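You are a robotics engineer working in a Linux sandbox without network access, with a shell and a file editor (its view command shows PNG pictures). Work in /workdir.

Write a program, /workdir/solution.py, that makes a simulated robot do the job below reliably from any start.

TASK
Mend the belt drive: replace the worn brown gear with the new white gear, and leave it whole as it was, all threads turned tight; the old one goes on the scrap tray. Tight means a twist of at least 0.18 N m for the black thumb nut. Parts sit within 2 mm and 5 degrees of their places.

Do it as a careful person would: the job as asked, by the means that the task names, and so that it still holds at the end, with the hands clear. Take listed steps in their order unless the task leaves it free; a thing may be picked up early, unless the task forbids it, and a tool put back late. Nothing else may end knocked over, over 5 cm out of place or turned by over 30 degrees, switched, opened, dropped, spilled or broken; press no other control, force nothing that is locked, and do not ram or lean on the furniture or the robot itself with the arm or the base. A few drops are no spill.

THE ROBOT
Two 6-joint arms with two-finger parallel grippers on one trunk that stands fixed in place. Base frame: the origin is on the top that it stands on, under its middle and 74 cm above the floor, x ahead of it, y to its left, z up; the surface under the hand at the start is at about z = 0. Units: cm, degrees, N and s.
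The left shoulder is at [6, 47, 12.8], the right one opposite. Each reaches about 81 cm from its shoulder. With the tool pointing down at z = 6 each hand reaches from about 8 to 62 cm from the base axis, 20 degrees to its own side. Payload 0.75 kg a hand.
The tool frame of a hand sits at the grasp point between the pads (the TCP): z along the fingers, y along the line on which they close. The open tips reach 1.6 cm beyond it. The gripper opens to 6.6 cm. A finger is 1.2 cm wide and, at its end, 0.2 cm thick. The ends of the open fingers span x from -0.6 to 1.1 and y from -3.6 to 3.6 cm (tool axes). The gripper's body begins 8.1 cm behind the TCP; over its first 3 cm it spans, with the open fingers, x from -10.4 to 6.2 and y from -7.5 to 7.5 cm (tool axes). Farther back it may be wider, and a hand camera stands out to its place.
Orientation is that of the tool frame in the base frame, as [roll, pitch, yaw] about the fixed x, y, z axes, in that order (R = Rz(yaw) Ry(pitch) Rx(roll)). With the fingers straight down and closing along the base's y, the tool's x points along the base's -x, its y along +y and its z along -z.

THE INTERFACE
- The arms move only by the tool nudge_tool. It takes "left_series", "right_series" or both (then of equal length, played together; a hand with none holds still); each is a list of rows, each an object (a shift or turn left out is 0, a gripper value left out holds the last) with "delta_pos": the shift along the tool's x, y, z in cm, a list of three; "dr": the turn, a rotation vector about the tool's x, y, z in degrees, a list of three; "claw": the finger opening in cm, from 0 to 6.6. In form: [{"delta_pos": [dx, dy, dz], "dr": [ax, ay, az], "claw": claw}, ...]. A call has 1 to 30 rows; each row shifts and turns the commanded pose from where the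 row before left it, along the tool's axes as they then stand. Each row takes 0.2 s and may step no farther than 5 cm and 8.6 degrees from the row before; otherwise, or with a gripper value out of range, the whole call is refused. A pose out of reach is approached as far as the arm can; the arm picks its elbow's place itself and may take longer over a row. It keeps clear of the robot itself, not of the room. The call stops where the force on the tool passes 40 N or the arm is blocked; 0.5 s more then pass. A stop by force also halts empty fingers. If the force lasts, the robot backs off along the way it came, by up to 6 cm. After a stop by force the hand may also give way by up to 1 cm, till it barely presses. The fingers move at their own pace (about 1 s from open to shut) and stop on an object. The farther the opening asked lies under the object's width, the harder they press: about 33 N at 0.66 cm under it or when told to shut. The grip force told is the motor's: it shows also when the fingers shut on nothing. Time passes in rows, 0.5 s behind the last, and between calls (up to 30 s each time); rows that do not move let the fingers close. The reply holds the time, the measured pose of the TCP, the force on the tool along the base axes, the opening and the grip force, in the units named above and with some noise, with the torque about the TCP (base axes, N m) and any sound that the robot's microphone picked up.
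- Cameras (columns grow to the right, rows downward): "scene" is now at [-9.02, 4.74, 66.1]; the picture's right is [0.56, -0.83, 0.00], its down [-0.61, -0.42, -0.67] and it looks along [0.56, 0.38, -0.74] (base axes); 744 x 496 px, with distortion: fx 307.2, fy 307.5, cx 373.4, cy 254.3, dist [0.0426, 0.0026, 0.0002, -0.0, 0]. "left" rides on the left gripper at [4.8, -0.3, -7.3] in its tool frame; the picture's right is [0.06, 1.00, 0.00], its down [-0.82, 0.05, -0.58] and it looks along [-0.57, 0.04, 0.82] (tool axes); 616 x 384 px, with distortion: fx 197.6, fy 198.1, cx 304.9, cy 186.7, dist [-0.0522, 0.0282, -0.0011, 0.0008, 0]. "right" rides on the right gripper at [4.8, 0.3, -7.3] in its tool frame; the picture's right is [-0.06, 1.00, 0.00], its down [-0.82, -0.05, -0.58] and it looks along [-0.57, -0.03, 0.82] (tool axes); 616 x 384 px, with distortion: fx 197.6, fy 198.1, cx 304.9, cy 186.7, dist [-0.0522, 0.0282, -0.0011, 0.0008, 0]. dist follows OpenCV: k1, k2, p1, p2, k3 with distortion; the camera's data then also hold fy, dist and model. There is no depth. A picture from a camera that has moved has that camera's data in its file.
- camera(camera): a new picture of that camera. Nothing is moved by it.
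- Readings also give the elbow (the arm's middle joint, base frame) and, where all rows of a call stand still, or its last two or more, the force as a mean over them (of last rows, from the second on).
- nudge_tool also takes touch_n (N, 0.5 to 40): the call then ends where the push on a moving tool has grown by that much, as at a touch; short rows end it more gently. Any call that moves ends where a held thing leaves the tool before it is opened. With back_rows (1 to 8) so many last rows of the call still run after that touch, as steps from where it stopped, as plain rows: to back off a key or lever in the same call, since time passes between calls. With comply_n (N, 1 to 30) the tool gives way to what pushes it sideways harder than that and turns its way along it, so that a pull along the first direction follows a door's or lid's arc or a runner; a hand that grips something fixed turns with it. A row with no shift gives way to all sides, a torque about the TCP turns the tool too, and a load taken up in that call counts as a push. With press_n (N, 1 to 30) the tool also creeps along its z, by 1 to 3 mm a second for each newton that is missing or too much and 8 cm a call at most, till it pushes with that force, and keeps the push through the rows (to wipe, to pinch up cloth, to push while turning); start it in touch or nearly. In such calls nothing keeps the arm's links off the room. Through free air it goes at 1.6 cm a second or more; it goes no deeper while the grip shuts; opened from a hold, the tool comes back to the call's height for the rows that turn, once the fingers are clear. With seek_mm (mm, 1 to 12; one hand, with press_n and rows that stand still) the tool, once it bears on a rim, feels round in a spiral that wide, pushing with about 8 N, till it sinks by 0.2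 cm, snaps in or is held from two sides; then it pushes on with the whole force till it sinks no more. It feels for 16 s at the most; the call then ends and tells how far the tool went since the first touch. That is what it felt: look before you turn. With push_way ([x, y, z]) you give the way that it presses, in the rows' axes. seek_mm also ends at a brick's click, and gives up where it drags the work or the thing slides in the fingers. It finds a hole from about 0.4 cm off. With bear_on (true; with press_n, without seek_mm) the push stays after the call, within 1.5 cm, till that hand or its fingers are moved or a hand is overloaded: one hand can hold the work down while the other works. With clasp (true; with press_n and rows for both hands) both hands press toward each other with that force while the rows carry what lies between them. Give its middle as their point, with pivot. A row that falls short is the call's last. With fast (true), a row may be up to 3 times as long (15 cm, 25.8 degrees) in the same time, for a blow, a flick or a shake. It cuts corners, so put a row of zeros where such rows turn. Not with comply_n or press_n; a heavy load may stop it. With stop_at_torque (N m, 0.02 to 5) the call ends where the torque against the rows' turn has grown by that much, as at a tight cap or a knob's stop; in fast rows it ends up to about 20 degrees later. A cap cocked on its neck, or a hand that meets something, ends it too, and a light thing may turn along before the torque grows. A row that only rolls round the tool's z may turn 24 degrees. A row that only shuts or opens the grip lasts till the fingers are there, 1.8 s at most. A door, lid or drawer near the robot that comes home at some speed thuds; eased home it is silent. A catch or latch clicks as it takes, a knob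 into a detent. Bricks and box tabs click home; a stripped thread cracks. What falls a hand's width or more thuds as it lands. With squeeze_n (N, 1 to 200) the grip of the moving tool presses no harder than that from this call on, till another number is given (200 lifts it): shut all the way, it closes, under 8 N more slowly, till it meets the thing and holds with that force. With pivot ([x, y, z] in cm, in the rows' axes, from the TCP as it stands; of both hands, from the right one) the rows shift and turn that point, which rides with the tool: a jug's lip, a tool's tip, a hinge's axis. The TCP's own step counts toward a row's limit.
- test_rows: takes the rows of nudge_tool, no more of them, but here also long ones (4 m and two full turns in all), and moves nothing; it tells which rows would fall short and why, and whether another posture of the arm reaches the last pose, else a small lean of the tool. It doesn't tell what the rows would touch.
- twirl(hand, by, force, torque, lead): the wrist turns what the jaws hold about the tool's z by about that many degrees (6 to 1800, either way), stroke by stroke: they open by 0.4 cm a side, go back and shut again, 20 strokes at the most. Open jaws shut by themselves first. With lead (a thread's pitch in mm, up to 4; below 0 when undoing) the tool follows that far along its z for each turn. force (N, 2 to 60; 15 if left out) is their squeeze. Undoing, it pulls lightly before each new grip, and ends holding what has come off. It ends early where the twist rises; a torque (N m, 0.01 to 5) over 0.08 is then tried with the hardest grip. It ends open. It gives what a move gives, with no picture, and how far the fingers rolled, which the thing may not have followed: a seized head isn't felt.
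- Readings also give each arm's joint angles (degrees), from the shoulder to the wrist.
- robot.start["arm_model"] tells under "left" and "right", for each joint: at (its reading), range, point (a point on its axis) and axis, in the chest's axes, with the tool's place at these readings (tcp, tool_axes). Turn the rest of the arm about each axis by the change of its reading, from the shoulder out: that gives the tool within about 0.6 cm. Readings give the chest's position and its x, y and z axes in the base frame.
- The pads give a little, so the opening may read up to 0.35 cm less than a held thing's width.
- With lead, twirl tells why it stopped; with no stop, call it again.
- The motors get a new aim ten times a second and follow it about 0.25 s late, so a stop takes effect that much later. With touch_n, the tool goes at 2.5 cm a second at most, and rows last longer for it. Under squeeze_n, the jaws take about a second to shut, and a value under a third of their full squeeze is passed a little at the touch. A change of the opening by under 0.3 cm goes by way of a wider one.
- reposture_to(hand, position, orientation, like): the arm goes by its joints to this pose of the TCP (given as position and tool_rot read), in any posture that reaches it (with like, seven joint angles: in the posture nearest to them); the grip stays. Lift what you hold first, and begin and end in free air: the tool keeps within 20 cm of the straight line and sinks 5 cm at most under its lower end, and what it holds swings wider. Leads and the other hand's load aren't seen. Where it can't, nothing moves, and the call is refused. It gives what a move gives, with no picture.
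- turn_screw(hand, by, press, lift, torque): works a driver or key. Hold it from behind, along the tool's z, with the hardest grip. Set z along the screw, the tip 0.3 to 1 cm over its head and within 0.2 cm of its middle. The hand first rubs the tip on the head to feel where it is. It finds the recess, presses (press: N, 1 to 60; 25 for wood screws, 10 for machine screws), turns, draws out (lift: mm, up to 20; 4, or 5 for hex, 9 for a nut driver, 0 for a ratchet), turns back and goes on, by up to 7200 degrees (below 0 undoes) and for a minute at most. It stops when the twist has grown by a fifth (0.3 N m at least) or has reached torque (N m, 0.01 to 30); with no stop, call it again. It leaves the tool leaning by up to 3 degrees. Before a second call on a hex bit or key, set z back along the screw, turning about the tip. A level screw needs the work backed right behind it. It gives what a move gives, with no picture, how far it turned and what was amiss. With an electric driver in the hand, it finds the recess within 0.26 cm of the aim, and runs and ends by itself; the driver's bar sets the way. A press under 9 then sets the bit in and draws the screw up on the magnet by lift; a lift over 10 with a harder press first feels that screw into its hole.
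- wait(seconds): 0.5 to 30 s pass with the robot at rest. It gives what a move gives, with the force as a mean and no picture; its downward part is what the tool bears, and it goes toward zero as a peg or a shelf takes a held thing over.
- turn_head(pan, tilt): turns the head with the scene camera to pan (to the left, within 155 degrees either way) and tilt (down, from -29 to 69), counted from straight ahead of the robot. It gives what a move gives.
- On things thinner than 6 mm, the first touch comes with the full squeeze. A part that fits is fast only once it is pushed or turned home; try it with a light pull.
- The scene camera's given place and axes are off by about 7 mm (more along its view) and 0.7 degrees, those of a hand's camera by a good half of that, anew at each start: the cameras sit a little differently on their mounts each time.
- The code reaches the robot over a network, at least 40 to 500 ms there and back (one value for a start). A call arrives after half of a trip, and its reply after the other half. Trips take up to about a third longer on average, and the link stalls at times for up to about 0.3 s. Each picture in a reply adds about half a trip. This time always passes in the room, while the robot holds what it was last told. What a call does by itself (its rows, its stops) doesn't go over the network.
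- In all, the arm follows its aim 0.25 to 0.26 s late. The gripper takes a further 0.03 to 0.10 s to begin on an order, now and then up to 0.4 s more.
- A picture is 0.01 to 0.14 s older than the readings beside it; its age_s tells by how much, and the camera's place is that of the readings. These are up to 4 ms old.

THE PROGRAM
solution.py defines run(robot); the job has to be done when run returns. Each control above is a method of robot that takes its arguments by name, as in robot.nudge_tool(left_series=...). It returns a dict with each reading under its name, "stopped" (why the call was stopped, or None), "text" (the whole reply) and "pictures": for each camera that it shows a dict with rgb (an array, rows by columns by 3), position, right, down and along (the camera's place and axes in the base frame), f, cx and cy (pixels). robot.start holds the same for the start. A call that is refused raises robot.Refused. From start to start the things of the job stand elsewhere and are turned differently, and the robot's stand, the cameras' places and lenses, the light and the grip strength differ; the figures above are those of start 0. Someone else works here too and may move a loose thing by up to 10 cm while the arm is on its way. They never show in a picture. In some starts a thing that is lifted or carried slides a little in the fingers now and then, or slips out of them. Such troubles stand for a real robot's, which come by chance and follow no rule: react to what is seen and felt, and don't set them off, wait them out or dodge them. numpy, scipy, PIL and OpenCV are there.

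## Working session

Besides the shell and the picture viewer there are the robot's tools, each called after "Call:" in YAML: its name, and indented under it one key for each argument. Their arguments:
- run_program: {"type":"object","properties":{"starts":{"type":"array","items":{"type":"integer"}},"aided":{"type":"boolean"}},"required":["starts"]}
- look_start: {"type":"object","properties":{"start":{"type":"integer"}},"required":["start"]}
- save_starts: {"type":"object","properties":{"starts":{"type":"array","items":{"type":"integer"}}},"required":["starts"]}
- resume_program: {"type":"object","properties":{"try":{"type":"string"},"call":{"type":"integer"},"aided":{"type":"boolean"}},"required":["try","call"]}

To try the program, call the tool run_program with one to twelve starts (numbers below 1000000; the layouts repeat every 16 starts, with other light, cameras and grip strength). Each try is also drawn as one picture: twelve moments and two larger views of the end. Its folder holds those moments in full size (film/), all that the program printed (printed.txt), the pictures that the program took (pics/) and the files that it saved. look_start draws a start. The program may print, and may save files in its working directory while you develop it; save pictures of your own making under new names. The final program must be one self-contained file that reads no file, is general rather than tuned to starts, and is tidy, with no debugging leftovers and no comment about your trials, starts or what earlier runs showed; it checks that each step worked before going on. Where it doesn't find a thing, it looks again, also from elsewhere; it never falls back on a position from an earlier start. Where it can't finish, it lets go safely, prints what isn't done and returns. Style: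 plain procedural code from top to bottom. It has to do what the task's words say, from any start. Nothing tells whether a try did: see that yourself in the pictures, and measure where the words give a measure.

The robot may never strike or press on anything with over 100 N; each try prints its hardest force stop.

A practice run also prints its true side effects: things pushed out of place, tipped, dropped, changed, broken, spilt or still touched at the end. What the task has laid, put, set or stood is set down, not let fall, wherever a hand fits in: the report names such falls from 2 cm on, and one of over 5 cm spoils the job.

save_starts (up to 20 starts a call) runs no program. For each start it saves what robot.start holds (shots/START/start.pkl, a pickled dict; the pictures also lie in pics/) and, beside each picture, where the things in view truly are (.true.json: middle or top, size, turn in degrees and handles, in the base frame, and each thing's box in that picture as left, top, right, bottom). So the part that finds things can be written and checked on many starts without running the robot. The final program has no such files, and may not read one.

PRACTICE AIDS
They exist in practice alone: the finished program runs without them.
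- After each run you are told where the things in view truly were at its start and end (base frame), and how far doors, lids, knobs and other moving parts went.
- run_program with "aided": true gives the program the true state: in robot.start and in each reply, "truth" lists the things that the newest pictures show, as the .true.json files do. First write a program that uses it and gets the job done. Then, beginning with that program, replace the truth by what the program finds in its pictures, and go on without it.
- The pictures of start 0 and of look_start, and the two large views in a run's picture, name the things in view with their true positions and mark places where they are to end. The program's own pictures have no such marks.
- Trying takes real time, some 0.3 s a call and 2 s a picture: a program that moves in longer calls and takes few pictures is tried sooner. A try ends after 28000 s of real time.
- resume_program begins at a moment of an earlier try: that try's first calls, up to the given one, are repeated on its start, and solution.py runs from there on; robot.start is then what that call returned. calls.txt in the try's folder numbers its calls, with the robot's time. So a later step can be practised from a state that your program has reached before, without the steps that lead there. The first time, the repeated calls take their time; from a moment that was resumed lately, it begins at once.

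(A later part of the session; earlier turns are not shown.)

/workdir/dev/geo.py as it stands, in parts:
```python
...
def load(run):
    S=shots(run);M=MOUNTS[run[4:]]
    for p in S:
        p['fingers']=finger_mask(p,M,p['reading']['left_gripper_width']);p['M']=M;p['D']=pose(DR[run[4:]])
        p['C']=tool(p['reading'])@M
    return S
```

```bash
cd /workdir && cat src/30_shapes.py src/40_arm.py
```

```text
# ---------------------------------------------------------------- the things of the job
# A shape lists its edges, and as (x, y, foot, top, size) its visible cylinders (flanks) and boxes (slabs)
# and the cylinders (solids) and plates (sheets) that hide what is behind them.

POST = {"edges": [rim(0, 0, 5.21, 0.8), rim(0, 0, 8.7, 0.8), rim(0, 0, 10.52, 0.19, 5)],
        "flanks": [(0, 0, 5.3, 8.6, 0.8), (0, 0, 8.8, 10.3, 0.28)],
        "solids": [(0, 0, 5.21, 8.7, 0.8), (0, 0, 8.7, 10.3, 0.28)]}
FOOT = {"edges": [rim(0, 0, 0.5, 0.39, 6)]}
AXLES = [(0, 0.75, 5.5, 8.9, 0.295), (0, -3.5, 6.5, 8.9, 0.295), (0, -3.5, 5.25, 6.3, 0.7)]
PLATE = {"edges": [rim(0, 4.8, 6.23, 0.967), rim(0, 4.8, 6.5, 0.245), rim(0, -3.5, 6.33, 0.7), rim(0, -3.5, 5.21, 0.7)],
         "flanks": AXLES, "solids": AXLES + [(0, 4.8, 5.4, 6.0, 1.4)], "sheets": [(0, 0, 4.9, 5.2, 4.6, 10.9)],
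         "slabs": [(0, 0, 5.16, 5.16, 4.45, 10.75)]
         + [(x, y, 0.25, 0.25, 0.87, 0.96) for x in (-3, 3) for y in (-11.6, 11.6)]}
FRAME = joined((PLATE, (0, 0, 0)), (POST, (0, 8.8, 0)), (POST, (0, -8.8, 0)),
               *[(FOOT, (x, y, 0)) for x in (-3, 3) for y in (-11.8, 11.8)])
NUT = {"edges": [rim(0, 0, 1.48, 1.246, 20), rim(0, 0, 1.5, 0.32), rim(0, 0, 0.54, 1.253, 20)],
       "flanks": [(0, 0, 0.6, 1.4, 1.253)], "solids": [(0, 0, 0.54, 1.48, 1.25), (0, 0, 0, 0.5, 0.7)]}
COVER = {"edges": [rim(0, 0, 2.72, 0.955)], "slabs": [(0, 1.38, 0.02, 0.6, 2.5, 10.4)],
         "flanks": [(0, 0, 1.3, 2.7, 0.975)], "solids": [(0, 0, 0.6, 2.72, 0.96)]}
HUB_GEAR = {"edges": [rim(0, 0, 0.78, 2.565), rim(0, 0, 0.78, 1.1), rim(0, 0, 2.17, 1.1), rim(0, 0, 2.2, 0.35)],
            "flanks": [(0, 0, 0.9, 2.0, 1.1)], "solids": [(0, 0, 0, 0.78, 3), (0, 0, 0.78, 2.17, 1.1)]}
DOUBLE_GEAR = {"edges": [rim(0, 0, 0.82, 2.567), rim(0, 0, 3.0, 1.159), rim(0, 0, 3.0, 0.34)],
               "solids": [(0, 0, 0, 0.82, 3), (0, 0, 0.82, 2.8, 1.6)]}
TRAY = {"edges": [], "slabs": [(0, 0, 2.1, 2.1, 5.5, 5.5)]}

# Colours as (log brightness, log red over green, log blue over green) against the table's, with their spreads.
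BLACK = ((-1.3, 0.02, 0.01), (0.55, 0.12, 0.12))
RED = ((-0.6, 0.98, -0.11), (0.8, 0.3, 0.15))
BLUE = ((-0.7, -0.63, 0.47), (0.8, 0.22, 0.18))
BROWN = ((-0.6, 0.3, -0.37), (0.8, 0.12, 0.13))
WHITE = ((0.0, 0.04, -0.08), (0.8, 0.04, 0.04))


def kind(shape, colour, patch, height, radius, seat=None, grip=0.0, width=0.0, entry=0.0, period=0):
    """patch: height and radius of the disc that shows the colour; seat: its place on the drive; grip: the TCP's
    height over its foot; entry: how far over the seat it meets its pin; period: of its looks in yaw, if it shows."""
    return SimpleNamespace(**locals())


PARTS = {
    "first nut": kind(NUT, BLACK, (1.2, 1.2), 1.5, 1.3, (0, 8.8, 9.3), 2.0, 2.45, 1.2),
    "second nut": kind(NUT, BLACK, (1.2, 1.2), 1.5, 1.3, (0, -8.8, 9.3), 2.0, 2.45, 1.2),
    "cover": kind(COVER, RED, (2.2, 1.0), 2.8, 12, (0, -1.38, 8.7), 2.85, 1.87, 1.8, 360),
    "blue gear": kind(HUB_GEAR, BLUE, (0.8, 2.6), 2.2, 3, (0, -3.5, 6.35), 2.75, 2.08, 3.0),
    "brown gear": kind(DOUBLE_GEAR, BROWN, (1.0, 2.6), 3.0, 3, (0, 0.75, 5.4), 2.85, 3.02, 3.9),
    "white gear": kind(DOUBLE_GEAR, WHITE, (1.0, 2.6), 3.0, 3, (0, 0.75, 5.4), 2.85, 3.02, 3.9),
    "tray": kind(TRAY, RED, (1.5, 5.5), 2.2, 7.8, period=90),
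}

# Corners on one finger (tool axes, y counted from its pad), and which of them are joined by straight edges.
FINGER = np.array([(0.855, 0.047, 1.748), (-0.122, -0.006, 1.6), (1.888, 2.419, -3.513), (-2.219, 0.579, -4.229),
                   (1.045, 0.62, -4.315), (1.724, 0.699, -5.029), (1.354, 0.735, -5.564), (-0.868, 0.718, -5.562)])
FINGER_EDGES = [(0, 2), (0, 1), (1, 3), (4, 5), (6, 7)]
FINGER_CONTOUR = np.vstack([FINGER[[3, 1, 0, 2]], [(2.4, 2.6, -3.9), (2.4, 7, -3.9), (-3, 7, -7), (-3, 0.6, -6.5)]])


# ---------------------------------------------------------------- moving the arm

JOINTS = [0, 1, 3, 4, 5, 6]
SOFTNESS = np.array([0.6, 0.27, 0.26, 0.7, 0.6, 0.6])   # degrees by which a joint's aim leads it for each N m
SLACK = np.array([0.16, 0.36, 0.38, 0.05, 0.17, 0.02])  # the lead at which a joint overcomes its friction
DOWN = np.diag([-1.0, 1.0, -1.0])
UP = np.array([0.0, 0.0, 1.0])
TRAVEL_HEIGHT = 16.0
WIDE_OPEN = 6.6


def upright(place, yaw):
    """Tool pose with the fingers straight down."""
    return pose(place, about_z(yaw) @ DOWN)


def raised(frame, height):
    return pose(height * UP) @ frame


def joint_angles(reading):
    return np.array(reading["left_joint angles"], float)[JOINTS]


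def read_pose(reading, side="left"):
    axes = Rotation.from_euler("xyz", reading[side + "_tool_rot"], degrees=True).as_matrix()
    return pose(reading[side + "_position"], axes)


def arm_pose(job, angles):
    """The tool's pose at these joint angles, and its change for each degree of each joint."""
    axes, points = np.array(job.arm["axis"])[JOINTS], np.array(job.arm["point"])[JOINTS]
    turns = Rotation.from_rotvec(axes * (angles - np.array(job.arm["at"])[JOINTS])[:, None], degrees=True)
    frame = job.chest
    for joint, turn in enumerate(turns.as_matrix()):
        frame = frame @ pose(points[joint] - turn @ points[joint], turn)
        axes[joint], points[joint] = frame[:3, :3] @ axes[joint], apply(frame, points[joint])
    frame = frame @ pose(job.arm["tcp"], np.transpose(job.arm["tool_axes"]))
    return frame, np.radians(np.vstack([np.cross(axes, frame[:3, 3] - points).T, axes.T]))


def hand_pose(job, reading=None, offsets=None):
    """Where the tool truly is: its reading, corrected by the six joint offsets and the one in height."""
    reading, offsets = reading or job.reading, job.offsets if offsets is None else offsets
    angles = joint_angles(reading)
    error = gap(arm_pose(job, angles)[0], arm_pose(job, angles + offsets[:6])[0])
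    return raised(moved(read_pose(reading), error), offsets[6])


def angles_for(job, goal):
    """The joint readings at which the tool truly has this pose."""
    angles = joint_angles(job.reading)
    for _ in range(25):
        frame, rates = arm_pose(job, angles + job.offsets[:6])
        angles += np.clip(np.linalg.solve(rates, gap(raised(frame, job.offsets[6]), goal)), -20, 20)
    return wrapped(angles)


def joint_lead(job):
    """By how much each joint's aim leads it, judged from the friction that shows in the force reading."""
    frame, rates = arm_pose(job, joint_angles(job.reading))
    at_wrist = rates[:3] + np.cross(rates[3:].T, -20 * frame[:3, 2]).T
    load = np.r_[(job.reading["left_ft_force"] @ at_wrist)[:3] / 100, (job.reading["left_ft_torque"] @ rates[3:])[3:]]
    return -SOFTNESS * np.degrees(load)


def rows_along(poses):
    steps = [gap(np.eye(4), inv(before) @ after) for before, after in zip(poses, poses[1:])]
    return [{"delta_pos": step[:3].tolist(), "dr": np.degrees(step[3:]).tolist()} for step in steps]


def rows_between(job, first, last, pace):
    """Rows that lead the TCP straight from one set of joint angles to another."""
    start, end = arm_pose(job, first)[0], arm_pose(job, last)[0]
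    change = last - first
    turn = max(abs(change[0] - change[5]), np.degrees(norm(gap(start, end)[3:])), abs(change[5]) / 2)
    parts = np.linspace(0, 1, 2 + int(max(norm(gap(start, end)[:3]) / pace, turn / 7)))
    return rows_along([pose((1 - part) * start[:3, 3] + part * end[:3, 3],
                            arm_pose(job, first + part * change)[0][:3, :3]) for part in parts])


def play(job, rows, **options):
    """Runs rows on the left arm; tells whether they ran to their end."""
    for first in range(0, len(rows), 30):
        job.reading = job.robot.nudge_tool(left_series=rows[first:first + 30], **options)
        if job.reading["stopped"]:
            return False
    return True


def move(job, goal, pace=3.0, **options):
    """One straight move to a true pose, with each joint aimed ahead by what its friction takes."""
    way = angles_for(job, goal) - angles_for(job, hand_pose(job))
    angles, lead = joint_angles(job.reading), joint_lead(job)
    ahead = np.sign(way) * np.clip(np.sign(way) * lead, SLACK, 1.8 * SLACK)
    ahead = np.where(abs(way) > 0.06, ahead, np.clip(lead, -SLACK, SLACK))
    return play(job, rows_between(job, angles + lead, angles + way + ahead, pace), **options)


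def settle(job, goal, within=0.05):
    """Repeats a move till the tool is there; tells whether it got there."""
    for _ in range(8):
        miss = gap(hand_pose(job), goal)
        note('  settle', miss[:3], np.degrees(miss[3:]), 'way', angles_for(job, goal) - angles_for(job, hand_pose(job)), 'lead', joint_lead(job))  #DEV
        if norm(miss[:2]) < within and abs(miss[2]) < 0.05 + within and norm(miss[3:]) < 0.008 + 0.05 * within:
            return True
        if not move(job, goal):
            break
    return norm(gap(hand_pose(job), goal)[:3]) < 0.15 + within


def set_claw(job, opening, **options):
    play(job, [{"claw": float(opening)}], **options)
    return job.reading["left_gripper_width"]


def roll_rows(degrees, step=23.9):
    count = int(abs(degrees) / step) + 1
    return [{"dr": [0, 0, degrees / count]}] * count


def hand_yaw(job):
    return yaw_of(hand_pose(job))


def travel(job, goal):
    """Up, across, and down to the goal."""
    here = hand_pose(job)
    if norm(gap(here, goal)[:2]) > 2 or norm(gap(here, goal)[3:]) > 0.3:
        if here[2, 3] < TRAVEL_HEIGHT - 1:
            move(job, raised(here, TRAVEL_HEIGHT - here[2, 3]))
        if goal[2, 3] < TRAVEL_HEIGHT - 1:
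            settle(job, raised(goal, TRAVEL_HEIGHT - goal[2, 3]), 0.6)
    return settle(job, goal, 0.4)


def clear_right_hand(job):
    """Draws the right hand back to its own side."""
    start = read_pose(job.reading, "right")
    if start[1, 3] > -35:
        corners = [start[:3, 3], (*start[:2, 3], max(start[2, 3], 30)), (28, -45, 30)]
        places = np.vstack([np.linspace(a, b, 2 + int(norm(np.subtract(a, b)) / 4)) for a, b in zip(corners, corners[1:])])
        job.reading = job.robot.nudge_tool(right_series=rows_along([pose(place, start[:3, :3]) for place in places]))
```

```bash
cd /workdir && cat src/50_see.py src/90_run.py tmp/e.py dev/devtail.py dev/lib.py dev/build.sh
```

```text
# ---------------------------------------------------------------- looking

CELL = 0.25
GRID = np.stack(np.meshgrid(np.arange(-5, 70, CELL), np.arange(-30, 75, CELL), [0.0], indexing="ij"), -1)[:, :, 0]


def finger_shape(opening):
    edges = np.concatenate([line(FINGER[a], FINGER[b], 0.55) for a, b in FINGER_EDGES]) + (0, opening / 2, 0)
    return {"edges": [edges, edges * (1, -1, 1)]}


def finger_mask(picture, mount, opening):
    corners = FINGER_CONTOUR + (0, opening / 2, 0)
    contour = np.concatenate([line(a, b) for a, b in zip(corners, np.roll(corners, -1, 0))]).reshape(-1, 3)
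    mask = np.zeros(picture["rgb"].shape[:2], np.uint8)
    for side in (1, -1):
        cv2.fillPoly(mask, [project(picture, apply(inv(mount), contour * (1, side, 1))).round().astype(np.int32)], 1)
    return cv2.dilate(mask, np.ones((5, 5), np.uint8))


def with_colours(picture):
    """Adds each pixel's brightness and hue, measured against the table that fills most of the view."""
    logs = np.log(cv2.GaussianBlur(picture["rgb"].astype(np.float32), (0, 0), 0.8) + 8)
    pixels, visible = table_pixels(picture, GRID[40:200:4, 120:340:4])
    logs -= np.median(sample(logs, pixels)[visible] if visible.sum() > 50 else logs.reshape(-1, 3), 0)
    picture["colours"] = np.dstack([logs.mean(-1), logs[..., 0] - logs[..., 1], logs[..., 2] - logs[..., 1]])
    return picture


def look(job):
    picture = dict(job.robot.camera(camera="left")["pictures"]["left"])
    picture["eye"] = hand_pose(job) @ job.mount
    picture["fingers"] = finger_mask(picture, job.mount, job.reading["left_gripper_width"])
    keep(job, picture)  #DEV
    return with_colours(picture)


def look_from_head(job):
    picture = dict(job.robot.camera(camera="scene")["pictures"]["scene"])
    picture["eye"] = pose(job.head_shift) @ camera_pose(picture)
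    keep(job, picture)  #DEV
    return with_colours(picture)


def table_pixels(picture, points):
    """Pixels of points of the room, and whether they are in view."""
    local = apply(inv(picture["eye"]), points)
    pixels = project(picture, local)
    return pixels, in_view(picture, pixels) & (local[..., 2] > 1)


def likeness(picture, colour, points):
    """How like the colour the picture is at these points of the room (0 to 1), and which of them are in view."""
    pixels, visible = table_pixels(picture, points)
    alike = np.exp(-0.5 * (((picture["colours"] - colour[0]) / colour[1]) ** 4).sum(-1))
    return sample(alike, pixels) * visible, visible


def disc(radius):
    offsets = np.arange(-int(radius / CELL), int(radius / CELL) + 1) * CELL
    return (np.hypot(*np.meshgrid(offsets, offsets)) <= radius).astype(float)


def patches(picture, colour, height, radius):
    """Places of lone level patches of this colour and size, the clearest first."""
    alike, visible = likeness(picture, colour, GRID + height * UP)
    layers = np.dstack([alike, visible])
    inner, gap_, outer = (cv2.filter2D(layers, -1, disc(r)) for r in (radius, 1.5 * radius + 0.3, 1.5 * radius + 1.3))
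    ring = outer - gap_
    score = (inner[..., 0] - 0.3 * inner[..., 1]) / (0.7 * disc(radius).sum()) - ring[..., 0] / (ring[..., 1] + 1)
    score = cv2.GaussianBlur(score, (0, 0), 0.3 * radius / CELL)
    peaks = (score == ndimage.maximum_filter(score, int(2 * radius / CELL))) & (score > 0.2)
    return GRID[peaks][np.argsort(-score[peaks])][:6]


def spot_drive(picture):
    """Rough pose of the whole drive, by its red knob between the two black nuts; None if it doesn't show."""
    turns = np.array([about_z(yaw) for yaw in range(0, 360, 2)])
    best, best_score = None, 0.45
    for knob in patches(picture, RED, 10.9, 1.0):
        scores = []
        for y in (-7.42, 10.18):
            on, beside = (likeness(picture, BLACK, knob + rim(0, y, 10.4, radius).reshape(-1, 3) @ turns.mT)[0].mean(1)
                          for radius in (0.9, 2.3))
            scores.append(on - beside)
        score = ndimage.gaussian_filter1d(np.min(scores, 0), 1, mode="wrap")
        if score.max() > best_score:
            best, best_score = pose(knob, turns[score.argmax()]) @ pose((0, 1.38, 0)), score.max()
    note('spot_drive', best_score)  #DEV
    return best


def seat_of(job, name):
    return job.drive @ pose(PARTS[name].seat)


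def bodies(job, picture, without=()):
    """The things that may hide others, each with its pose in the camera's frame."""
    things = [(PARTS[name].shape, frame) for name, frame in job.places.items() if name not in without]
    if job.held and job.held not in without:
        things.append((PARTS[job.held].shape, hand_pose(job) @ job.hold))
    if "drive" not in without:
        things.append((FRAME, job.drive))
    return [(shape, inv(picture["eye"]) @ frame) for shape, frame in things]


def sight_drive(job, picture, guess=None, sigma=(0.08, 0.08, 0.08, 0.5, 0.5, 0.5)):
    """Measures the hand against the drive, and refits the arm's offsets and the drive's place to all such sightings."""
    shape = joined((FRAME, (0, 0, 0)), *[(PARTS[name].shape, PARTS[name].seat) for name in job.untouched])
    guess = job.drive if guess is None else guess
    pivot = (*(inv(guess) @ hand_pose(job))[:2, 3].clip(-9, 9), 10)
    found, agreement, _ = search(picture, shape, inv(picture["eye"]) @ guess, sigma, 0.5,
                                 bodies(picture=picture, job=job, without=["drive", *job.untouched]), pivot, 8)
    note('sight', agreement, *dev_gap(picture["eye"] @ inv(job.mount), job.drive @ inv(found) @ inv(job.mount)))  #DEV
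    if agreement < 0.4:
        return False
    job.sightings = job.sightings[:6] + job.sightings[6:][-5:] + [(job.reading, inv(job.mount @ found))]

    def misfit(values):
        drive = pose((*values[7:9], 0), about_z(values[9]))
        misses = [gap(hand_pose(job, reading, values), drive @ hand) / ((0.03,) * 3 + (0.004,) * 3)
                  for reading, hand in job.sightings]
        expected = np.r_[values[:7] / (1, 0.5, 0.5, 3, 3, 3, 0.3), wrapped(values[9] - job.first_yaw) / 3]
        return np.concatenate([expected, *misses, misses[-1]])

    values = least_squares(misfit, np.r_[job.offsets, job.drive[:2, 3], yaw_of(job.drive)], max_nfev=6).x
    job.offsets, job.drive = values[:7], pose((*values[7:9], 0), about_z(values[9]))
    picture["eye"] = hand_pose(job) @ job.mount
    job.places.update({name: seat_of(job, name) for name in job.untouched})
    note('  offsets', values)  #DEV
    return True


def measure_mount(job):
    """Finds where the hand camera truly sits, from the fingers in its picture."""
    for opening in (WIDE_OPEN, 5.0, 3.5):
        opening = set_claw(job, opening)
        picture = job.robot.camera(camera="left")["pictures"]["left"]
        given = inv(read_pose(job.reading)) @ camera_pose(picture)
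        found, agreement, _ = search(picture, finger_shape(opening), inv(given), (0.45,) * 3 + (0.25,) * 3, 0.8,
                                     pivot=given[:3, 3], tries=80)
        start = pose(inv(found)[:3, 3], given[:3, :3])
        found, agreement, _ = fit(picture, finger_shape(opening), inv(start), (0.1,) * 3 + (0.35,) * 3, pivot=start[:3, 3])
        note('mount', agreement, *dev_gap(given, inv(found)))  #DEV
        if agreement > 0.72:
            job.mount = inv(found)
            return
    raise RuntimeError("the fingers don't show clearly in the hand camera")


def working_yaw(job):
    """The hand's yaw at the drive: the fingers close along it, and the camera is on the robot's side."""
    return wrapped(yaw_of(job.drive) + 30, 180) - 30


def find_drive(job):
    """Finds the drive from the head, then measures it and the arm with the hand camera."""
    for pan, tilt in ((35, 52), (10, 55), (60, 55), (35, 40), (-20, 55)):
        job.reading = job.robot.turn_head(pan=pan, tilt=tilt)
        from_head = job.drive = spot_drive(look_from_head(job))
        if from_head is not None:
            break
        move(job, upright((22, 58, 30), 0))
    else:
        raise RuntimeError("the drive is nowhere to be seen")
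    job.first_yaw = yaw_of(job.drive)
    move(job, raised(hand_pose(job), max(0, 24 - hand_pose(job)[2, 3])))
    move(job, upright(apply(job.drive, (0, 0, 21)), working_yaw(job)) @ pose((-1, 0, 0)))
    measure_mount(job)
    for along, height, turn in ((0, 21, 0), (0, 17, 0), (-8, 16, 0), (-3, 19, -70), (3, 19, 70), (8, 16, 0)):
        move(job, upright(apply(job.drive, (0, along, height)), working_yaw(job) + turn) @ pose((-1, 0, 0)))
        picture = look(job)
        if job.sightings:
            sight_drive(job, picture, sigma=(0.25, 0.25, 0.25, 1, 1, 1))
        else:
            sight_drive(job, picture, spot_drive(picture), (0.3, 0.3, 0.6, 3, 3, 2))
    if len(job.sightings) < 4:
        raise RuntimeError("the hand camera can't make out the drive")
    job.head_shift = gap(from_head, job.drive)[:3]


def locate(job, picture, name, guess, sigma, tries=4):
    """A part's pose near a guess, if both its edges and its colour show there."""
    part = PARTS[name]
    found, agreement, _ = search(picture, part.shape, inv(picture["eye"]) @ guess, sigma, 0.6,
                                 bodies(job, picture, [name]), (0, 0, part.patch[0]), tries)
    found = picture["eye"] @ found
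    alike, visible = likeness(picture, part.colour, apply(found, rim(0, 0, part.patch[0], 0.8 * part.patch[1])))
    note('locate', name, agreement, alike.sum() / max(visible.sum(), 1), *dev_gap(guess, found))  #DEV
    return found if agreement > 0.4 and alike.sum() > 0.5 * visible.sum() else None


def spot_part(job, picture, name, floor=0.0):
    """Looks for a part all over a picture, first near its last place."""
    part = PARTS[name]
    places = list(patches(picture, part.colour, floor + part.patch[0], part.patch[1]))
    yaws = list(range(0, part.period, 15)) or [0]
    for other, frame in job.places.items():
        if other == name:
            places.sort(key=lambda place: norm(place - frame[:3, 3]) > 2.5)
            yaws = [yaw + yaw_of(frame) for yaw in sorted(yaws, key=lambda yaw: abs(wrapped(yaw, part.period or 360)))]
        elif PARTS[other].colour == part.colour:
            places = [place for place in places if norm(place[:2] - frame[:2, 3]) > 2]
    for place in places:
        for yaw in yaws:
            sigma = (0.2 + 0.08 * part.patch[1],) * 2 + (0.08, 0.5, 0.5, 5 if part.period else 0.01)
            found = locate(job, picture, name, pose(place + floor * UP, about_z(yaw)), sigma, 0 if part.period else 3)
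            if found is not None:
                return found
    return None


def bare_table(job, picture):
    """The cells that this picture shows as bare table."""
    colours = picture["colours"]
    plain = (ndimage.gaussian_gradient_magnitude(colours[..., 0], 1.2) < 0.022) & (colours[..., 0] > -0.6)
    plain &= norm(cv2.GaussianBlur(colours[..., 1:], (0, 0), 1.5), axis=-1) < 0.045
    pixels, visible = table_pixels(picture, GRID)
    visible &= ~hidden(apply(inv(picture["eye"]), GRID), [({"sheets": PLATE["sheets"]}, inv(picture["eye"]) @ job.drive)])
    labels, _ = ndimage.label(ndimage.binary_opening(visible & (sample(plain, pixels) > 0.5), disc(0.5)))
    return (labels > 0) & (np.bincount(labels.ravel())[labels] * CELL ** 2 > 40), visible


def new_job(robot):
    start = robot.start
    return SimpleNamespace(
        robot=robot, reading=start, arm=start["arm_model"]["left"],
        chest=pose(start["chest position"], np.transpose(start["chest axes"])),
        offsets=np.zeros(7), mount=None, head_shift=np.zeros(3), drive=None, first_yaw=0.0, sightings=[],
        untouched=["first nut", "second nut", "cover", "blue gear", "brown gear"], places={}, held=None, hold=None)


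def run(robot):
    job = new_job(robot)

def st(job, tag):
    r = job.reading; d = inv(job.drive) @ hand_pose(job)
    note(tag, r['time'], d[:3, 3], np.degrees(d[:2, 2]).round(1), 'q6', joint_angles(r)[5], 'F', r['left_ft_force'], r['left_ft_torque'], 'w', r['left_gripper_width'], r['left_finger_force'])
def experiment(robot):
    job = new_job(robot)
    clear_right_hand(job)
    find_drive(job)
    name = "first nut"; seat = seat_of(job, name)
    place = seat[:3, 3] + 2.0 * UP
    mid = -angles_for(job, upright(place, 0))[5]
    set_claw(job, 3.8)
    settle(job, upright(place + 1.8 * UP, 0), .1); sight_drive(job, look(job))
    settle(job, upright(place + 1.8 * UP, mid - 160), .1)
    job.untouched.remove(name)
    for k in range(10):
        settle(job, upright(place + .089 * k * UP, mid - 160), .06); st(job, 'at')
        set_claw(job, 0); st(job, 'grip')
        play(job, roll_rows(-320)); st(job, 'rolled')
        here = hand_pose(job)
        if k > 3:
            move(job, raised(here, .35)); st(job, 'pull')
            if hand_pose(job)[2, 3] - here[2, 3] > .22: break
            move(job, here)
        play(job, [{'claw': 3.8}] + roll_rows(320)); st(job, 'back')
    move(job, raised(here, 1.0)); st(job, 'up')
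    move(job, raised(here, 2.5)); st(job, 'up')
    move(job, upright(place + 3 * UP, 0))
    job.held, job.hold = name, inv(upright(2 * UP, 0)); del job.places[name]
    for k in range(3):
        p = look(job); sight_drive(job, p)
        f = locate(job, p, name, hand_pose(job) @ job.hold, (.1, .03, .1, 1, 2, .01))
        job.hold = inv(hand_pose(job)) @ f; note('hold', job.hold[:3, 3], np.degrees(job.hold[:2, 2]))
        goal = upright(seat[:3, 3], 0) @ pose(-job.hold[:3, 3])
        settle(job, raised(goal, [2.0, 1.5, 1.4][k]), .04); st(job, 'hover')
    for h in (1.2, 1.0, .8, .6, .4):
        move(job, raised(goal, h)); st(job, f'down {h}')
    look(job)
    set_claw(job, 3.8); st(job, 'open')
    locate(job, look(job), name, raised(seat, .6), (.1, .1, .1, 2, 2, .01))
    for k in range(10):
        settle(job, upright(place + max(.6 - .089 * k, 0) * UP, mid + 160), .06); st(job, 'at')
        set_claw(job, 0, squeeze_n=10); st(job, 'grip')
        ok = play(job, roll_rows(320), stop_at_torque=.08); st(job, 'rolled')
        locate(job, look(job), name, raised(seat, max(.6 - .089 * k, 0)), (.03, .03, .2, 1, 1, .01))
        if not ok: break
        play(job, [{'claw': 3.8}] + roll_rows(-320)); st(job, 'back')
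    set_claw(job, 3.8)
    settle(job, upright(place, mid + 100), .06); st(job, 'at')
    set_claw(job, 0, squeeze_n=200); st(job, 'grip')
    for k in range(30):
        play(job, roll_rows(3 if k < 20 else 10)); st(job, 'tw')
    set_claw(job, 3.8)
    move(job, raised(hand_pose(job), 5))


# ---- development only
import pickle, time, traceback
LOG = []
np.set_printoptions(precision=2, suppress=True, linewidth=200)
def note(*a):
    with open('say.txt', 'a') as f:
        print(len(LOG) - 1, *[round(float(x), 2) if isinstance(x, (float, np.floating)) else x for x in a], file=f)
def dev_gap(a, b):
    d = gap(a, b); return d[:3], np.degrees(d[3:]).round(1)
def snapshot(job):
    import copy
    return {k: copy.copy(v) for k, v in vars(job).items() if k not in ('robot', 'bare')}
def keep(job, picture):
    LOG[-1][2]['job'] = snapshot(job); LOG[-1][2]['eye'] = picture['eye']; JOB[:] = [job]
JOB = []
STD = ('time', 'left_', 'right_', 'chest', 'head pan', 'left joints', 'right joints', 'truth')
class Wrap:
    def __init__(s, r):
        s.r = r; s.start = r.start; s.Refused = r.Refused; LOG.append(('start', {}, s.slim(r.start)))
    def slim(s, o):
        return {**o, 'pictures': {c: {k: v for k, v in p.items() if k != 'rgb'} for c, p in (o.get('pictures') or {}).items()}}
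    def __getattr__(s, n):
        def f(**k):
            o = getattr(s.r, n)(**k); LOG.append((n, k, s.slim(o)))
            extra = [l for l in o['text'].split('\n') if l and not l.startswith(STD)]
            if extra and n != 'camera': note('!!', n, o.get('time'), extra)
            return o
        return f
_run = globals().get('experiment', run)
def run(robot):
    t = time.process_time()
    try:
        _run(Wrap(robot))
    except BaseException:
        note(traceback.format_exc()); raise
    finally:
        print('calls', len(LOG), 'pics', sum(l[0] == 'camera' for l in LOG), 'cpu', round(time.process_time() - t))
        pickle.dump(LOG, open('log.pkl', 'wb'))
import glob,pickle,json,sys,time
for f in sorted(glob.glob('/workdir/src/*.py')): exec(compile(open(f).read(),f,'exec'))
from mont import mont
np.set_printoptions(precision=2,suppress=True,linewidth=170)
VERB=[False]
def note(*a):
    if VERB[0]: print(*[round(float(x),2) if isinstance(x,(float,np.floating)) else x for x in a])
def keep(*a): pass
def dev_gap(a,b):
    d=gap(a,b);return d[:3],np.degrees(d[3:]).round(1)
def draw(p,bods,s=3,crop=None):
    im=cv2.resize(np.ascontiguousarray(p['rgb'][...,::-1]).astype(np.uint8),None,fx=s,fy=s,interpolation=cv2.INTER_CUBIC)
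    for k,(shape,F) in enumerate(bods):
        P=apply(F,outline(shape,inv(F)[:3,3]));u=project(p,P);ok=(in_view(p,u)&~hidden(P,bods)).all(1)
        for x,y in ((u[ok][:,::2].reshape(-1,2)+.5)*s-.5):
            cv2.circle(im,(int(x*16),int(y*16)),10,[(0,0,255),(0,255,0),(255,0,255),(0,255,255),(255,255,0),(0,128,255),(0,255,0)][k%7],-1,cv2.LINE_AA,4)
    if crop: im=im[int(crop[1]*s):int(crop[3]*s),int(crop[0]*s):int(crop[2]*s)].copy()
    cv2.putText(im,str(p.get('id','')),(3,14),0,0.5,(0,255,255),1)
    return im
_L={}
def log(run):
    if run not in _L: _L[run]=pickle.load(open(f'/workdir/runs/{run}/log.pkl','rb'))
    return _L[run]
def pics(run): return [i for i,l in enumerate(log(run)) if l[0]=='camera']
def at(run,i):
    "job state and picture of log entry i"
    n,k,r=log(run)[i];c=k['camera'];p=dict(r['pictures'][c])
    idx=[j for j,l in enumerate(log(run)) if j and c in l[2]['pictures']]
    files=sorted(glob.glob(f'/workdir/runs/{run}/pics/*_{c}.png'),key=lambda f:int(f.split('/')[-1].split('_')[0]))[-len(idx):]
    p['rgb']=cv2.imread(files[idx.index(i)])[...,::-1].copy();p['id']=f'{run}:{i}';p['truth']=r.get('truth')
    if 'job' not in r: return None,p
    job=SimpleNamespace(**r['job']);p['eye']=r['eye']
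    if c=='left': p['fingers']=finger_mask(p,job.mount,job.reading['left_gripper_width'])
    return job,with_colours(p)
#!/bin/bash
# build.sh dev [experiment.py] | final
cd /workdir
if [ "$1" = final ]; then cat src/*.py | grep -v '#DEV' > solution.py
else cat src/*.py $2 dev/devtail.py > solution.py; fi
python3 -c "import ast;ast.parse(open('solution.py').read())" && wc -l solution.py
```

```bash
cd /workdir; ls runs; ls runs/007_start0 runs/007_start0/film; python3 -c "
import json;d=json.load(open('shots/0/pics/000_scene.true.json'));print(json.dumps(d)[:3000])"
```

```text
002_start0
003_start0
004_start0
004_start1
004_start3
004_start6
005_start0
006_start0
007_start0
007_start11
007_start3
007_start6
runs/007_start0:
calls.txt
film
film.png
log.pkl
pics
printed.txt
say.txt
solution.py

runs/007_start0/film:
00_0s.png
01_12s.png
02_37s.png
03_58s.png
04_74s.png
05_90s.png
06_113s.png
07_133s.png
08_159s.png
09_193s.png
10_244s.png
11_276s.png
{"time_s": 0.0, "things": [{"name": "white gear", "centre": [37.6, 30.7, 1.5], "size": [5.9, 5.9, 3.0], "yaw": -112.0, "tilt": 0, "foot_top_z": [0.0, 3.0], "box": [387, 261, 406, 277]}, {"name": "blue gear", "centre": [29.5, 23.5, 7.5], "size": [5.9, 5.9, 2.2], "yaw": -90.0, "tilt": 0, "foot_top_z": [6.4, 8.6], "box": [392, 280, 416, 300]}, {"name": "gear cover", "centre": [29.5, 27.0, 10.1], "size": [20.8, 5.0, 2.8], "yaw": -90.0, "tilt": 0, "foot_top_z": [8.7, 11.5], "box": [351, 252, 436, 306]}, {"name": "black thumb nut", "centre": [29.5, 35.8, 10.0], "size": [2.6, 2.6, 1.5], "yaw": -90.0, "tilt": 0, "foot_top_z": [9.3, 10.8], "box": [357, 253, 367, 263]}, {"name": "black thumb nut", "centre": [29.5, 18.2, 10.0], "size": [2.6, 2.6, 1.5], "yaw": -90.0, "tilt": 0, "foot_top_z": [9.3, 10.8], "box": [420, 285, 432, 297]},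 {"name": "worn brown gear", "centre": [29.5, 27.8, 6.9], "size": [5.9, 5.9, 3.0], "yaw": -90.0, "tilt": 0, "foot_top_z": [5.4, 8.4], "box": [377, 273, 396, 293]}, {"name": "scrap tray", "top": [31.5, 0.0, 0.4], "size": [10.0, 10.0], "yaw": -93.0}, {"name": "feeder leaflet", "centre": [57.4, -54.0, 13.3], "size": [42.0, 19.3, 26.5], "yaw": -90.0, "tilt": 0, "foot_top_z": [0.0, 26.5], "box": [683, 285, 771, 415]}, {"name": "drive leaflet", "centre": [56.4, 27.8, 13.3], "size": [42.0, 19.3, 26.5], "yaw": -86.0, "tilt": 0, "foot_top_z": [0.0, 26.5], "box": [361, 128, 549, 286]}, {"name": "green sensor", "centre": [26.5, -19.5, 2.8], "size": [2.2, 2.4, 4.4], "yaw": -90.0, "tilt": 0, "foot_top_z": [0.6, 5.0], "box": [588, 409, 613, 433]}, {"name": "sensor stand", "centre": [26.5, -19.5, 0.9], "size": [5.0, 5.0, 1.7], "yaw": -90.0, "tilt": 0, "foot_top_z": [0.0, 1.7], "box": [573, 405, 609, 448]}]}
```

View /workdir/start0/pics/000_scene.png

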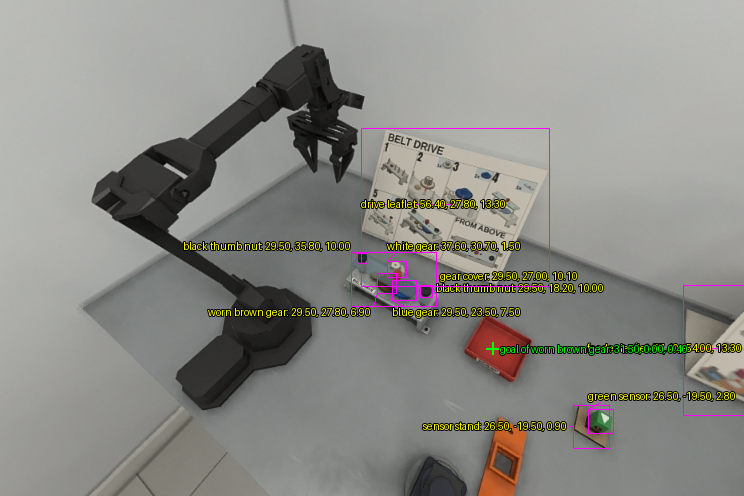

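```bash
cd /workdir && cat > tmp/lay.py <<'E'
import json
for s in range(16):
    T={}
    import glob
    for f in glob.glob(f'shots/{s}/pics/*.true.json'):
        for t in json.load(open(f))['things']: T[t['name']]=t
    c=lambda n:(T[n].get('centre') or T[n].get('top'))[:2] if n in T else None
    d=c('gear cover');w=c('white gear');l=c('drive leaflet')
    print(s,'drive',d,T['gear cover']['yaw'],'white',w,[round(w[0]-d[0],1),round(w[1]-d[1],1)],'leaf',l,T['drive leaflet']['yaw'],round(l[0]-w[0],1),'tray',c('scrap tray'),T['scrap tray']['yaw'])
E
python3 tmp/lay.py; cat runs/007_start11/say.txt | grep -v settle | head -50
```

```text
0 drive [29.5, 27.0] -90.0 white [37.6, 30.7] [8.1, 3.7] leaf [56.4, 27.8] -86.0 18.8 tray [31.5, 0.0] -93.0
1 drive [39.5, 27.0] -90.0 white [25.7, 40.2] [-13.8, 13.2] leaf [59.7, 30.7] -103.0 34.0 tray [41.5, 0.0] -93.0
2 drive [34.5, 22.0] -90.0 white [32.3, 42.9] [-2.2, 20.9] leaf [56.9, 29.1] -101.0 24.6 tray [36.5, -5.0] -93.0
3 drive [39.5, 17.0] -90.0 white [38.9, 37.0] [-0.6, 20.0] leaf [62.1, 8.4] -88.0 23.2 tray [41.5, -10.0] -93.0
4 drive [39.5, 22.0] -90.0 white [34.3, 38.9] [-5.2, 16.9] leaf [57.5, 27.8] -91.0 23.2 tray [41.5, -5.0] -93.0
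5 drive [29.5, 27.0] -90.0 white [38.9, 21.6] [9.4, -5.4] leaf [55.6, 18.2] -95.0 16.7 tray [31.5, 0.0] -93.0
6 drive [24.5, 22.0] -90.0 white [35.2, 33.2] [10.7, 11.2] leaf [51.3, 16.3] -89.0 16.1 tray [26.5, -5.0] -93.0
7 drive [29.5, 27.0] -90.0 white [18.6, 32.9] [-10.9, 5.9] leaf [52.2, 24.4] -89.0 33.6 tray [31.5, 0.0] -93.0
8 drive [29.5, 17.0] -90.0 white [11.7, 32.9] [-17.8, 15.9] leaf [51.0, 20.5] -88.0 39.3 tray [31.5, -10.0] -93.0
9 drive [29.5, 27.0] -90.0 white [12.0, 17.0] [-17.5, -10.0] leaf [51.7, 34.3] -102.0 39.7 tray [31.5, 0.0] -93.0
10 drive [39.5, 17.0] -90.0 white [28.4, 45.5] [-11.1, 28.5] leaf [61.0, 21.7] -107.0 32.6 tray [41.5, -10.0] -93.0
11 drive [39.5, 17.0] -90.0 white [49.7, 20.2] [10.2, 3.2] leaf [65.5, 15.8] -89.0 15.8 tray [41.5, -10.0] -93.0
1 !! nudge_tool 0.8 ['right hand out of reach, approached as far as the arm can: row 1 (row 1: joint 5 at its end (1 is at the shoulder); short by 3.6 cm and 0.0 degrees)']
3 spot_drive 0.84
7 mount 0.89 [ 0.65  0.58 -0.55] [-0.2  0.3 -0.1]
9 spot_drive 0.75
9 sight 0.57 [ 0.28 -0.05  0.09] [-2.2  0.2  1.1]
9   offsets [-0.06 -0.05 -0.05  1.83 -1.18  0.6   0.01 39.65 16.48 -0.58]
11 sight 0.54 [ 0.05 -0.01 -0.08] [ 0.   0.2 -0.1]
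11   offsets [-0.08 -0.1  -0.16  1.91 -0.89  0.35 -0.14 39.57 16.52 -0.75]
13 sight 0.56 [-0.03  0.01  0.04] [ 0.2 -0.2  0.1]
13   offsets [-0.06 -0.23 -0.06  1.76 -0.83  0.67 -0.17 39.54 16.58 -0.51]
15 sight 0.59 [-0.03 -0.08  0.02] [0.  0.1 0.1]
15   offsets [-0.1  -0.13 -0.1   1.79 -0.89  0.64 -0.1  39.6  16.6  -0.53]
17 sight 0.58 [ 0.02 -0.01 -0.02] [0.1 0.1 0.1]
17   offsets [-0.1  -0.24 -0.12  1.81 -0.71  0.76 -0.21 39.54 16.63 -0.44]
19 sight 0.62 [-0.02  0.06  0.07] [-0.2 -0.1 -0.1]
19   offsets [-0.13  0.09 -0.11  1.81 -1.14  0.55  0.08 39.69 16.52 -0.57]
25 sight 0.6 [ 0.02 -0.07 -0.04] [-0.1  0.1  0.1]
25   offsets [-0.15 -0.07 -0.32  1.83 -0.74  0.52 -0.16 39.64 16.59 -0.61]
30 at 41.2 [-0.01  8.72 11.21] [-0.2  0.1] q6 -160.0 F [-1.1, 0.1, 3.5] [0.24, 0.18, -0.05] w 3.82 0.0
31 grip 42.6 [-0.01  8.8  11.15] [-0.3  0.1] q6 -160.0 F [-3.4, 3.1, 3.7] [-0.22, -0.17, -0.04] w 2.41 32.6
32 rolled 46.1 [ 0.    8.83 11.23] [-0.1  0.1] q6 159.4 F [1.9, -0.3, 9.1] [0.15, -0.03, -0.02] w 2.38 33.0
33 back 50.8 [-0.09  8.74 10.99] [-0.3  0.1] q6 -159.7 F [-4.2, 3.0, -1.2] [-0.22, -0.19, 0.02] w 3.79 0.0
37 at 54.4 [ 0.09  8.76 11.37] [-0. -0.] q6 -160.0 F [2.8, -2.5, -4.7] [0.09, 0.17, 0.02] w 3.79 0.0
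38 grip 55.6 [ 0.17  8.78 11.51] [ 0.4 -0.1] q6 -160.1 F [7.6, -5.0, -0.4] [0.27, 0.25, 0.01] w 2.45 33.4
39 rolled 59.1 [ 0.12  8.68 11.6 ] [ 0.4 -0.3] q6 159.5 F [4.7, -4.5, 0.2] [0.26, 0.22, 0.0] w 2.45 32.9
40 back 63.4 [ 0.21  8.72 11.64] [ 0.7 -0.4] q6 -159.7 F [0.7, -1.3, -5.2] [-0.13, -0.24, -0.04] w 3.84 0.1
43 at 66.1 [ 0.09  8.73 11.42] [-0. -0.] q6 -160.1 F [0.3, -1.2, -3.4] [0.09, 0.21, 0.01] w 3.84 0.0
44 grip 67.2 [ 0.17  8.81 11.44] [0.2 0. ] q6 -159.8 F [2.2, -2.2, -0.1] [0.18, 0.2, 0.03] w 2.39 33.2
45 rolled 70.6 [ 0.12  8.7  11.54] [ 0.2 -0.1] q6 159.7 F [-0.2, 0.3, 0.3] [-0.02, 0.3, -0.02] w 2.39 32.5
46 back 74.5 [ 0.22  8.82 11.59] [0.3 0. ] q6 -159.3 F [4.4, -3.1, -0.8] [0.05, 0.23, 0.01] w 3.77 0.0
47 at 75.4 [ 0.08  8.72 11.59] [ 0.1 -0.1] q6 -160.4 F [4.2, -2.1, -0.8] [-0.06, -0.23, 0.02] w 3.77 0.1
48 grip 76.5 [ 0.09  8.79 11.58] [0.1 0.1] q6 -160.4 F [8.6, -4.5, 0.5] [0.09, 0.25, 0.02] w 2.37 33.4
49 rolled 80.0 [ 0.05  8.75 11.68] [ 0.1 -0.2] q6 159.1 F [6.0, -3.1, 2.0] [-0.07, 0.37, 0.01] w 2.37 33.2
50 back 84.7 [-0.1   8.69 11.65] [-0.1 -0.1] q6 -160.4 F [6.2, -3.9, 1.4] [0.17, 0.18, -0.02] w 3.78 0.2
55 at 89.3 [ 0.09  8.7  11.67] [ 0.  -0.1] q6 -159.7 F [11.5, -7.4, 0.9] [0.19, 0.2, 0.0] w 3.78 0.1
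56 grip 90.6 [ 0.1   8.8  11.64] [-0.   0.1] q6 -159.9 F [6.6, -3.6, -0.7] [0.04, 0.16, 0.05] w 2.43 33.0
57 rolled 94.1 [ 0.07  8.78 11.74] [ 0.1 -0.2] q6 159.2 F [9.1, -5.5, 3.0] [0.18, 0.38, -0.02] w 2.43 33.2
58 pull 95.0 [ 0.07  8.78 11.76] [-0.  -0.2] q6 159.5 F [-7.3, 3.9, -19.2] [-0.16, -0.4, -0.09] w 2.43 33.2
60 back 99.8 [-0.48  9.24 11.03] [-1.3  1. ] q6 -159.9 F [-1.5, -0.2, 1.1] [0.04, -0.09, -0.03] w 3.84 0.0
66 at 105.2 [ 0.08  8.74 11.75] [-0.2  0. ] q6 -160.0 F [-8.2, 5.8, -1.1] [0.04, 0.23, 0.01] w 3.84 0.2
67 grip 106.5 [ 0.21  8.78 11.76] [ 0.1 -0. ] q6 -160.1 F [-8.0, 4.8, -0.7] [-0.2, -0.23, 0.04] w 2.41 32.8
68 rolled 109.9 [ 0.16  8.66 11.8 ] [-0.1  0.1] q6 159.6 F [-11.4, 7.2, 0.0] [-0.3, 0.1, 0.0] w 2.41 33.1
69 pull 110.8 [ 0.17  8.66 11.8 ] [-0.1  0.1] q6 160.1 F [-7.5, 5.1, -14.2] [-0.27, -0.16, -0.04] w 2.38 32.6
71 back 115.6 [ 0.01  8.7  11.78] [-0.5  0.3] q6 -160.3 F [0.8, 0.1, -1.3] [-0.06, -0.26, -0.03] w 3.8 0.1
78 at 121.9 [ 0.06  8.77 11.89] [-0.1 -0.1] q6 -160.4 F [-2.3, 1.9, 2.5] [0.13, 0.1, -0.01] w 3.8 0.1
79 grip 123.0 [ 0.03  8.79 11.81] [-0.2 -0.1] q6 -160.3 F [-5.8, 4.6, -0.3] [0.04, -0.29, -0.07] w 2.36 32.9
80 rolled 126.5 [ 0.06  8.8  11.9 ] [-0.4  0.1] q6 159.3 F [-5.4, 3.1, 2.0] [-0.01, 0.06, 0.0] w 2.36 33.0
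81 pull 127.5 [ 0.12  8.8  12.22] [-0.6  0.2] q6 159.6 F [-2.5, 1.1, -4.9] [-0.04, -0.03, -0.03] w 2.36 32.9
82 up 128.4 [ 0.03  8.84 12.53] [-0.5  0.2] q6 159.8 F [2.9, 0.0, -6.5] [-0.19, -0.2, 0.03] w 2.36 32.9
83 up 129.3 [ 0.04  8.81 14.2 ] [-0.6  0.3] q6 159.4 F [0.6, -0.9, -6.7] [-0.19, -0.12, 0.07] w 2.36 32.9Traceback (most recent call last):
  File "/workdir/tmp/lay.py", line 9, in <module>
    print(s,'drive',d,T['gear cover']['yaw'],'white',w,[round(w[0]-d[0],1),round(w[1]-d[1],1)],'leaf',l,T['drive leaflet']['yaw'],round(l[0]-w[0],1),'tray',c('scrap tray'),T['scrap tray']['yaw'])
                                                                                                        ~^^^^^^^^^^^^^^^^^
KeyError: 'drive leaflet'
```

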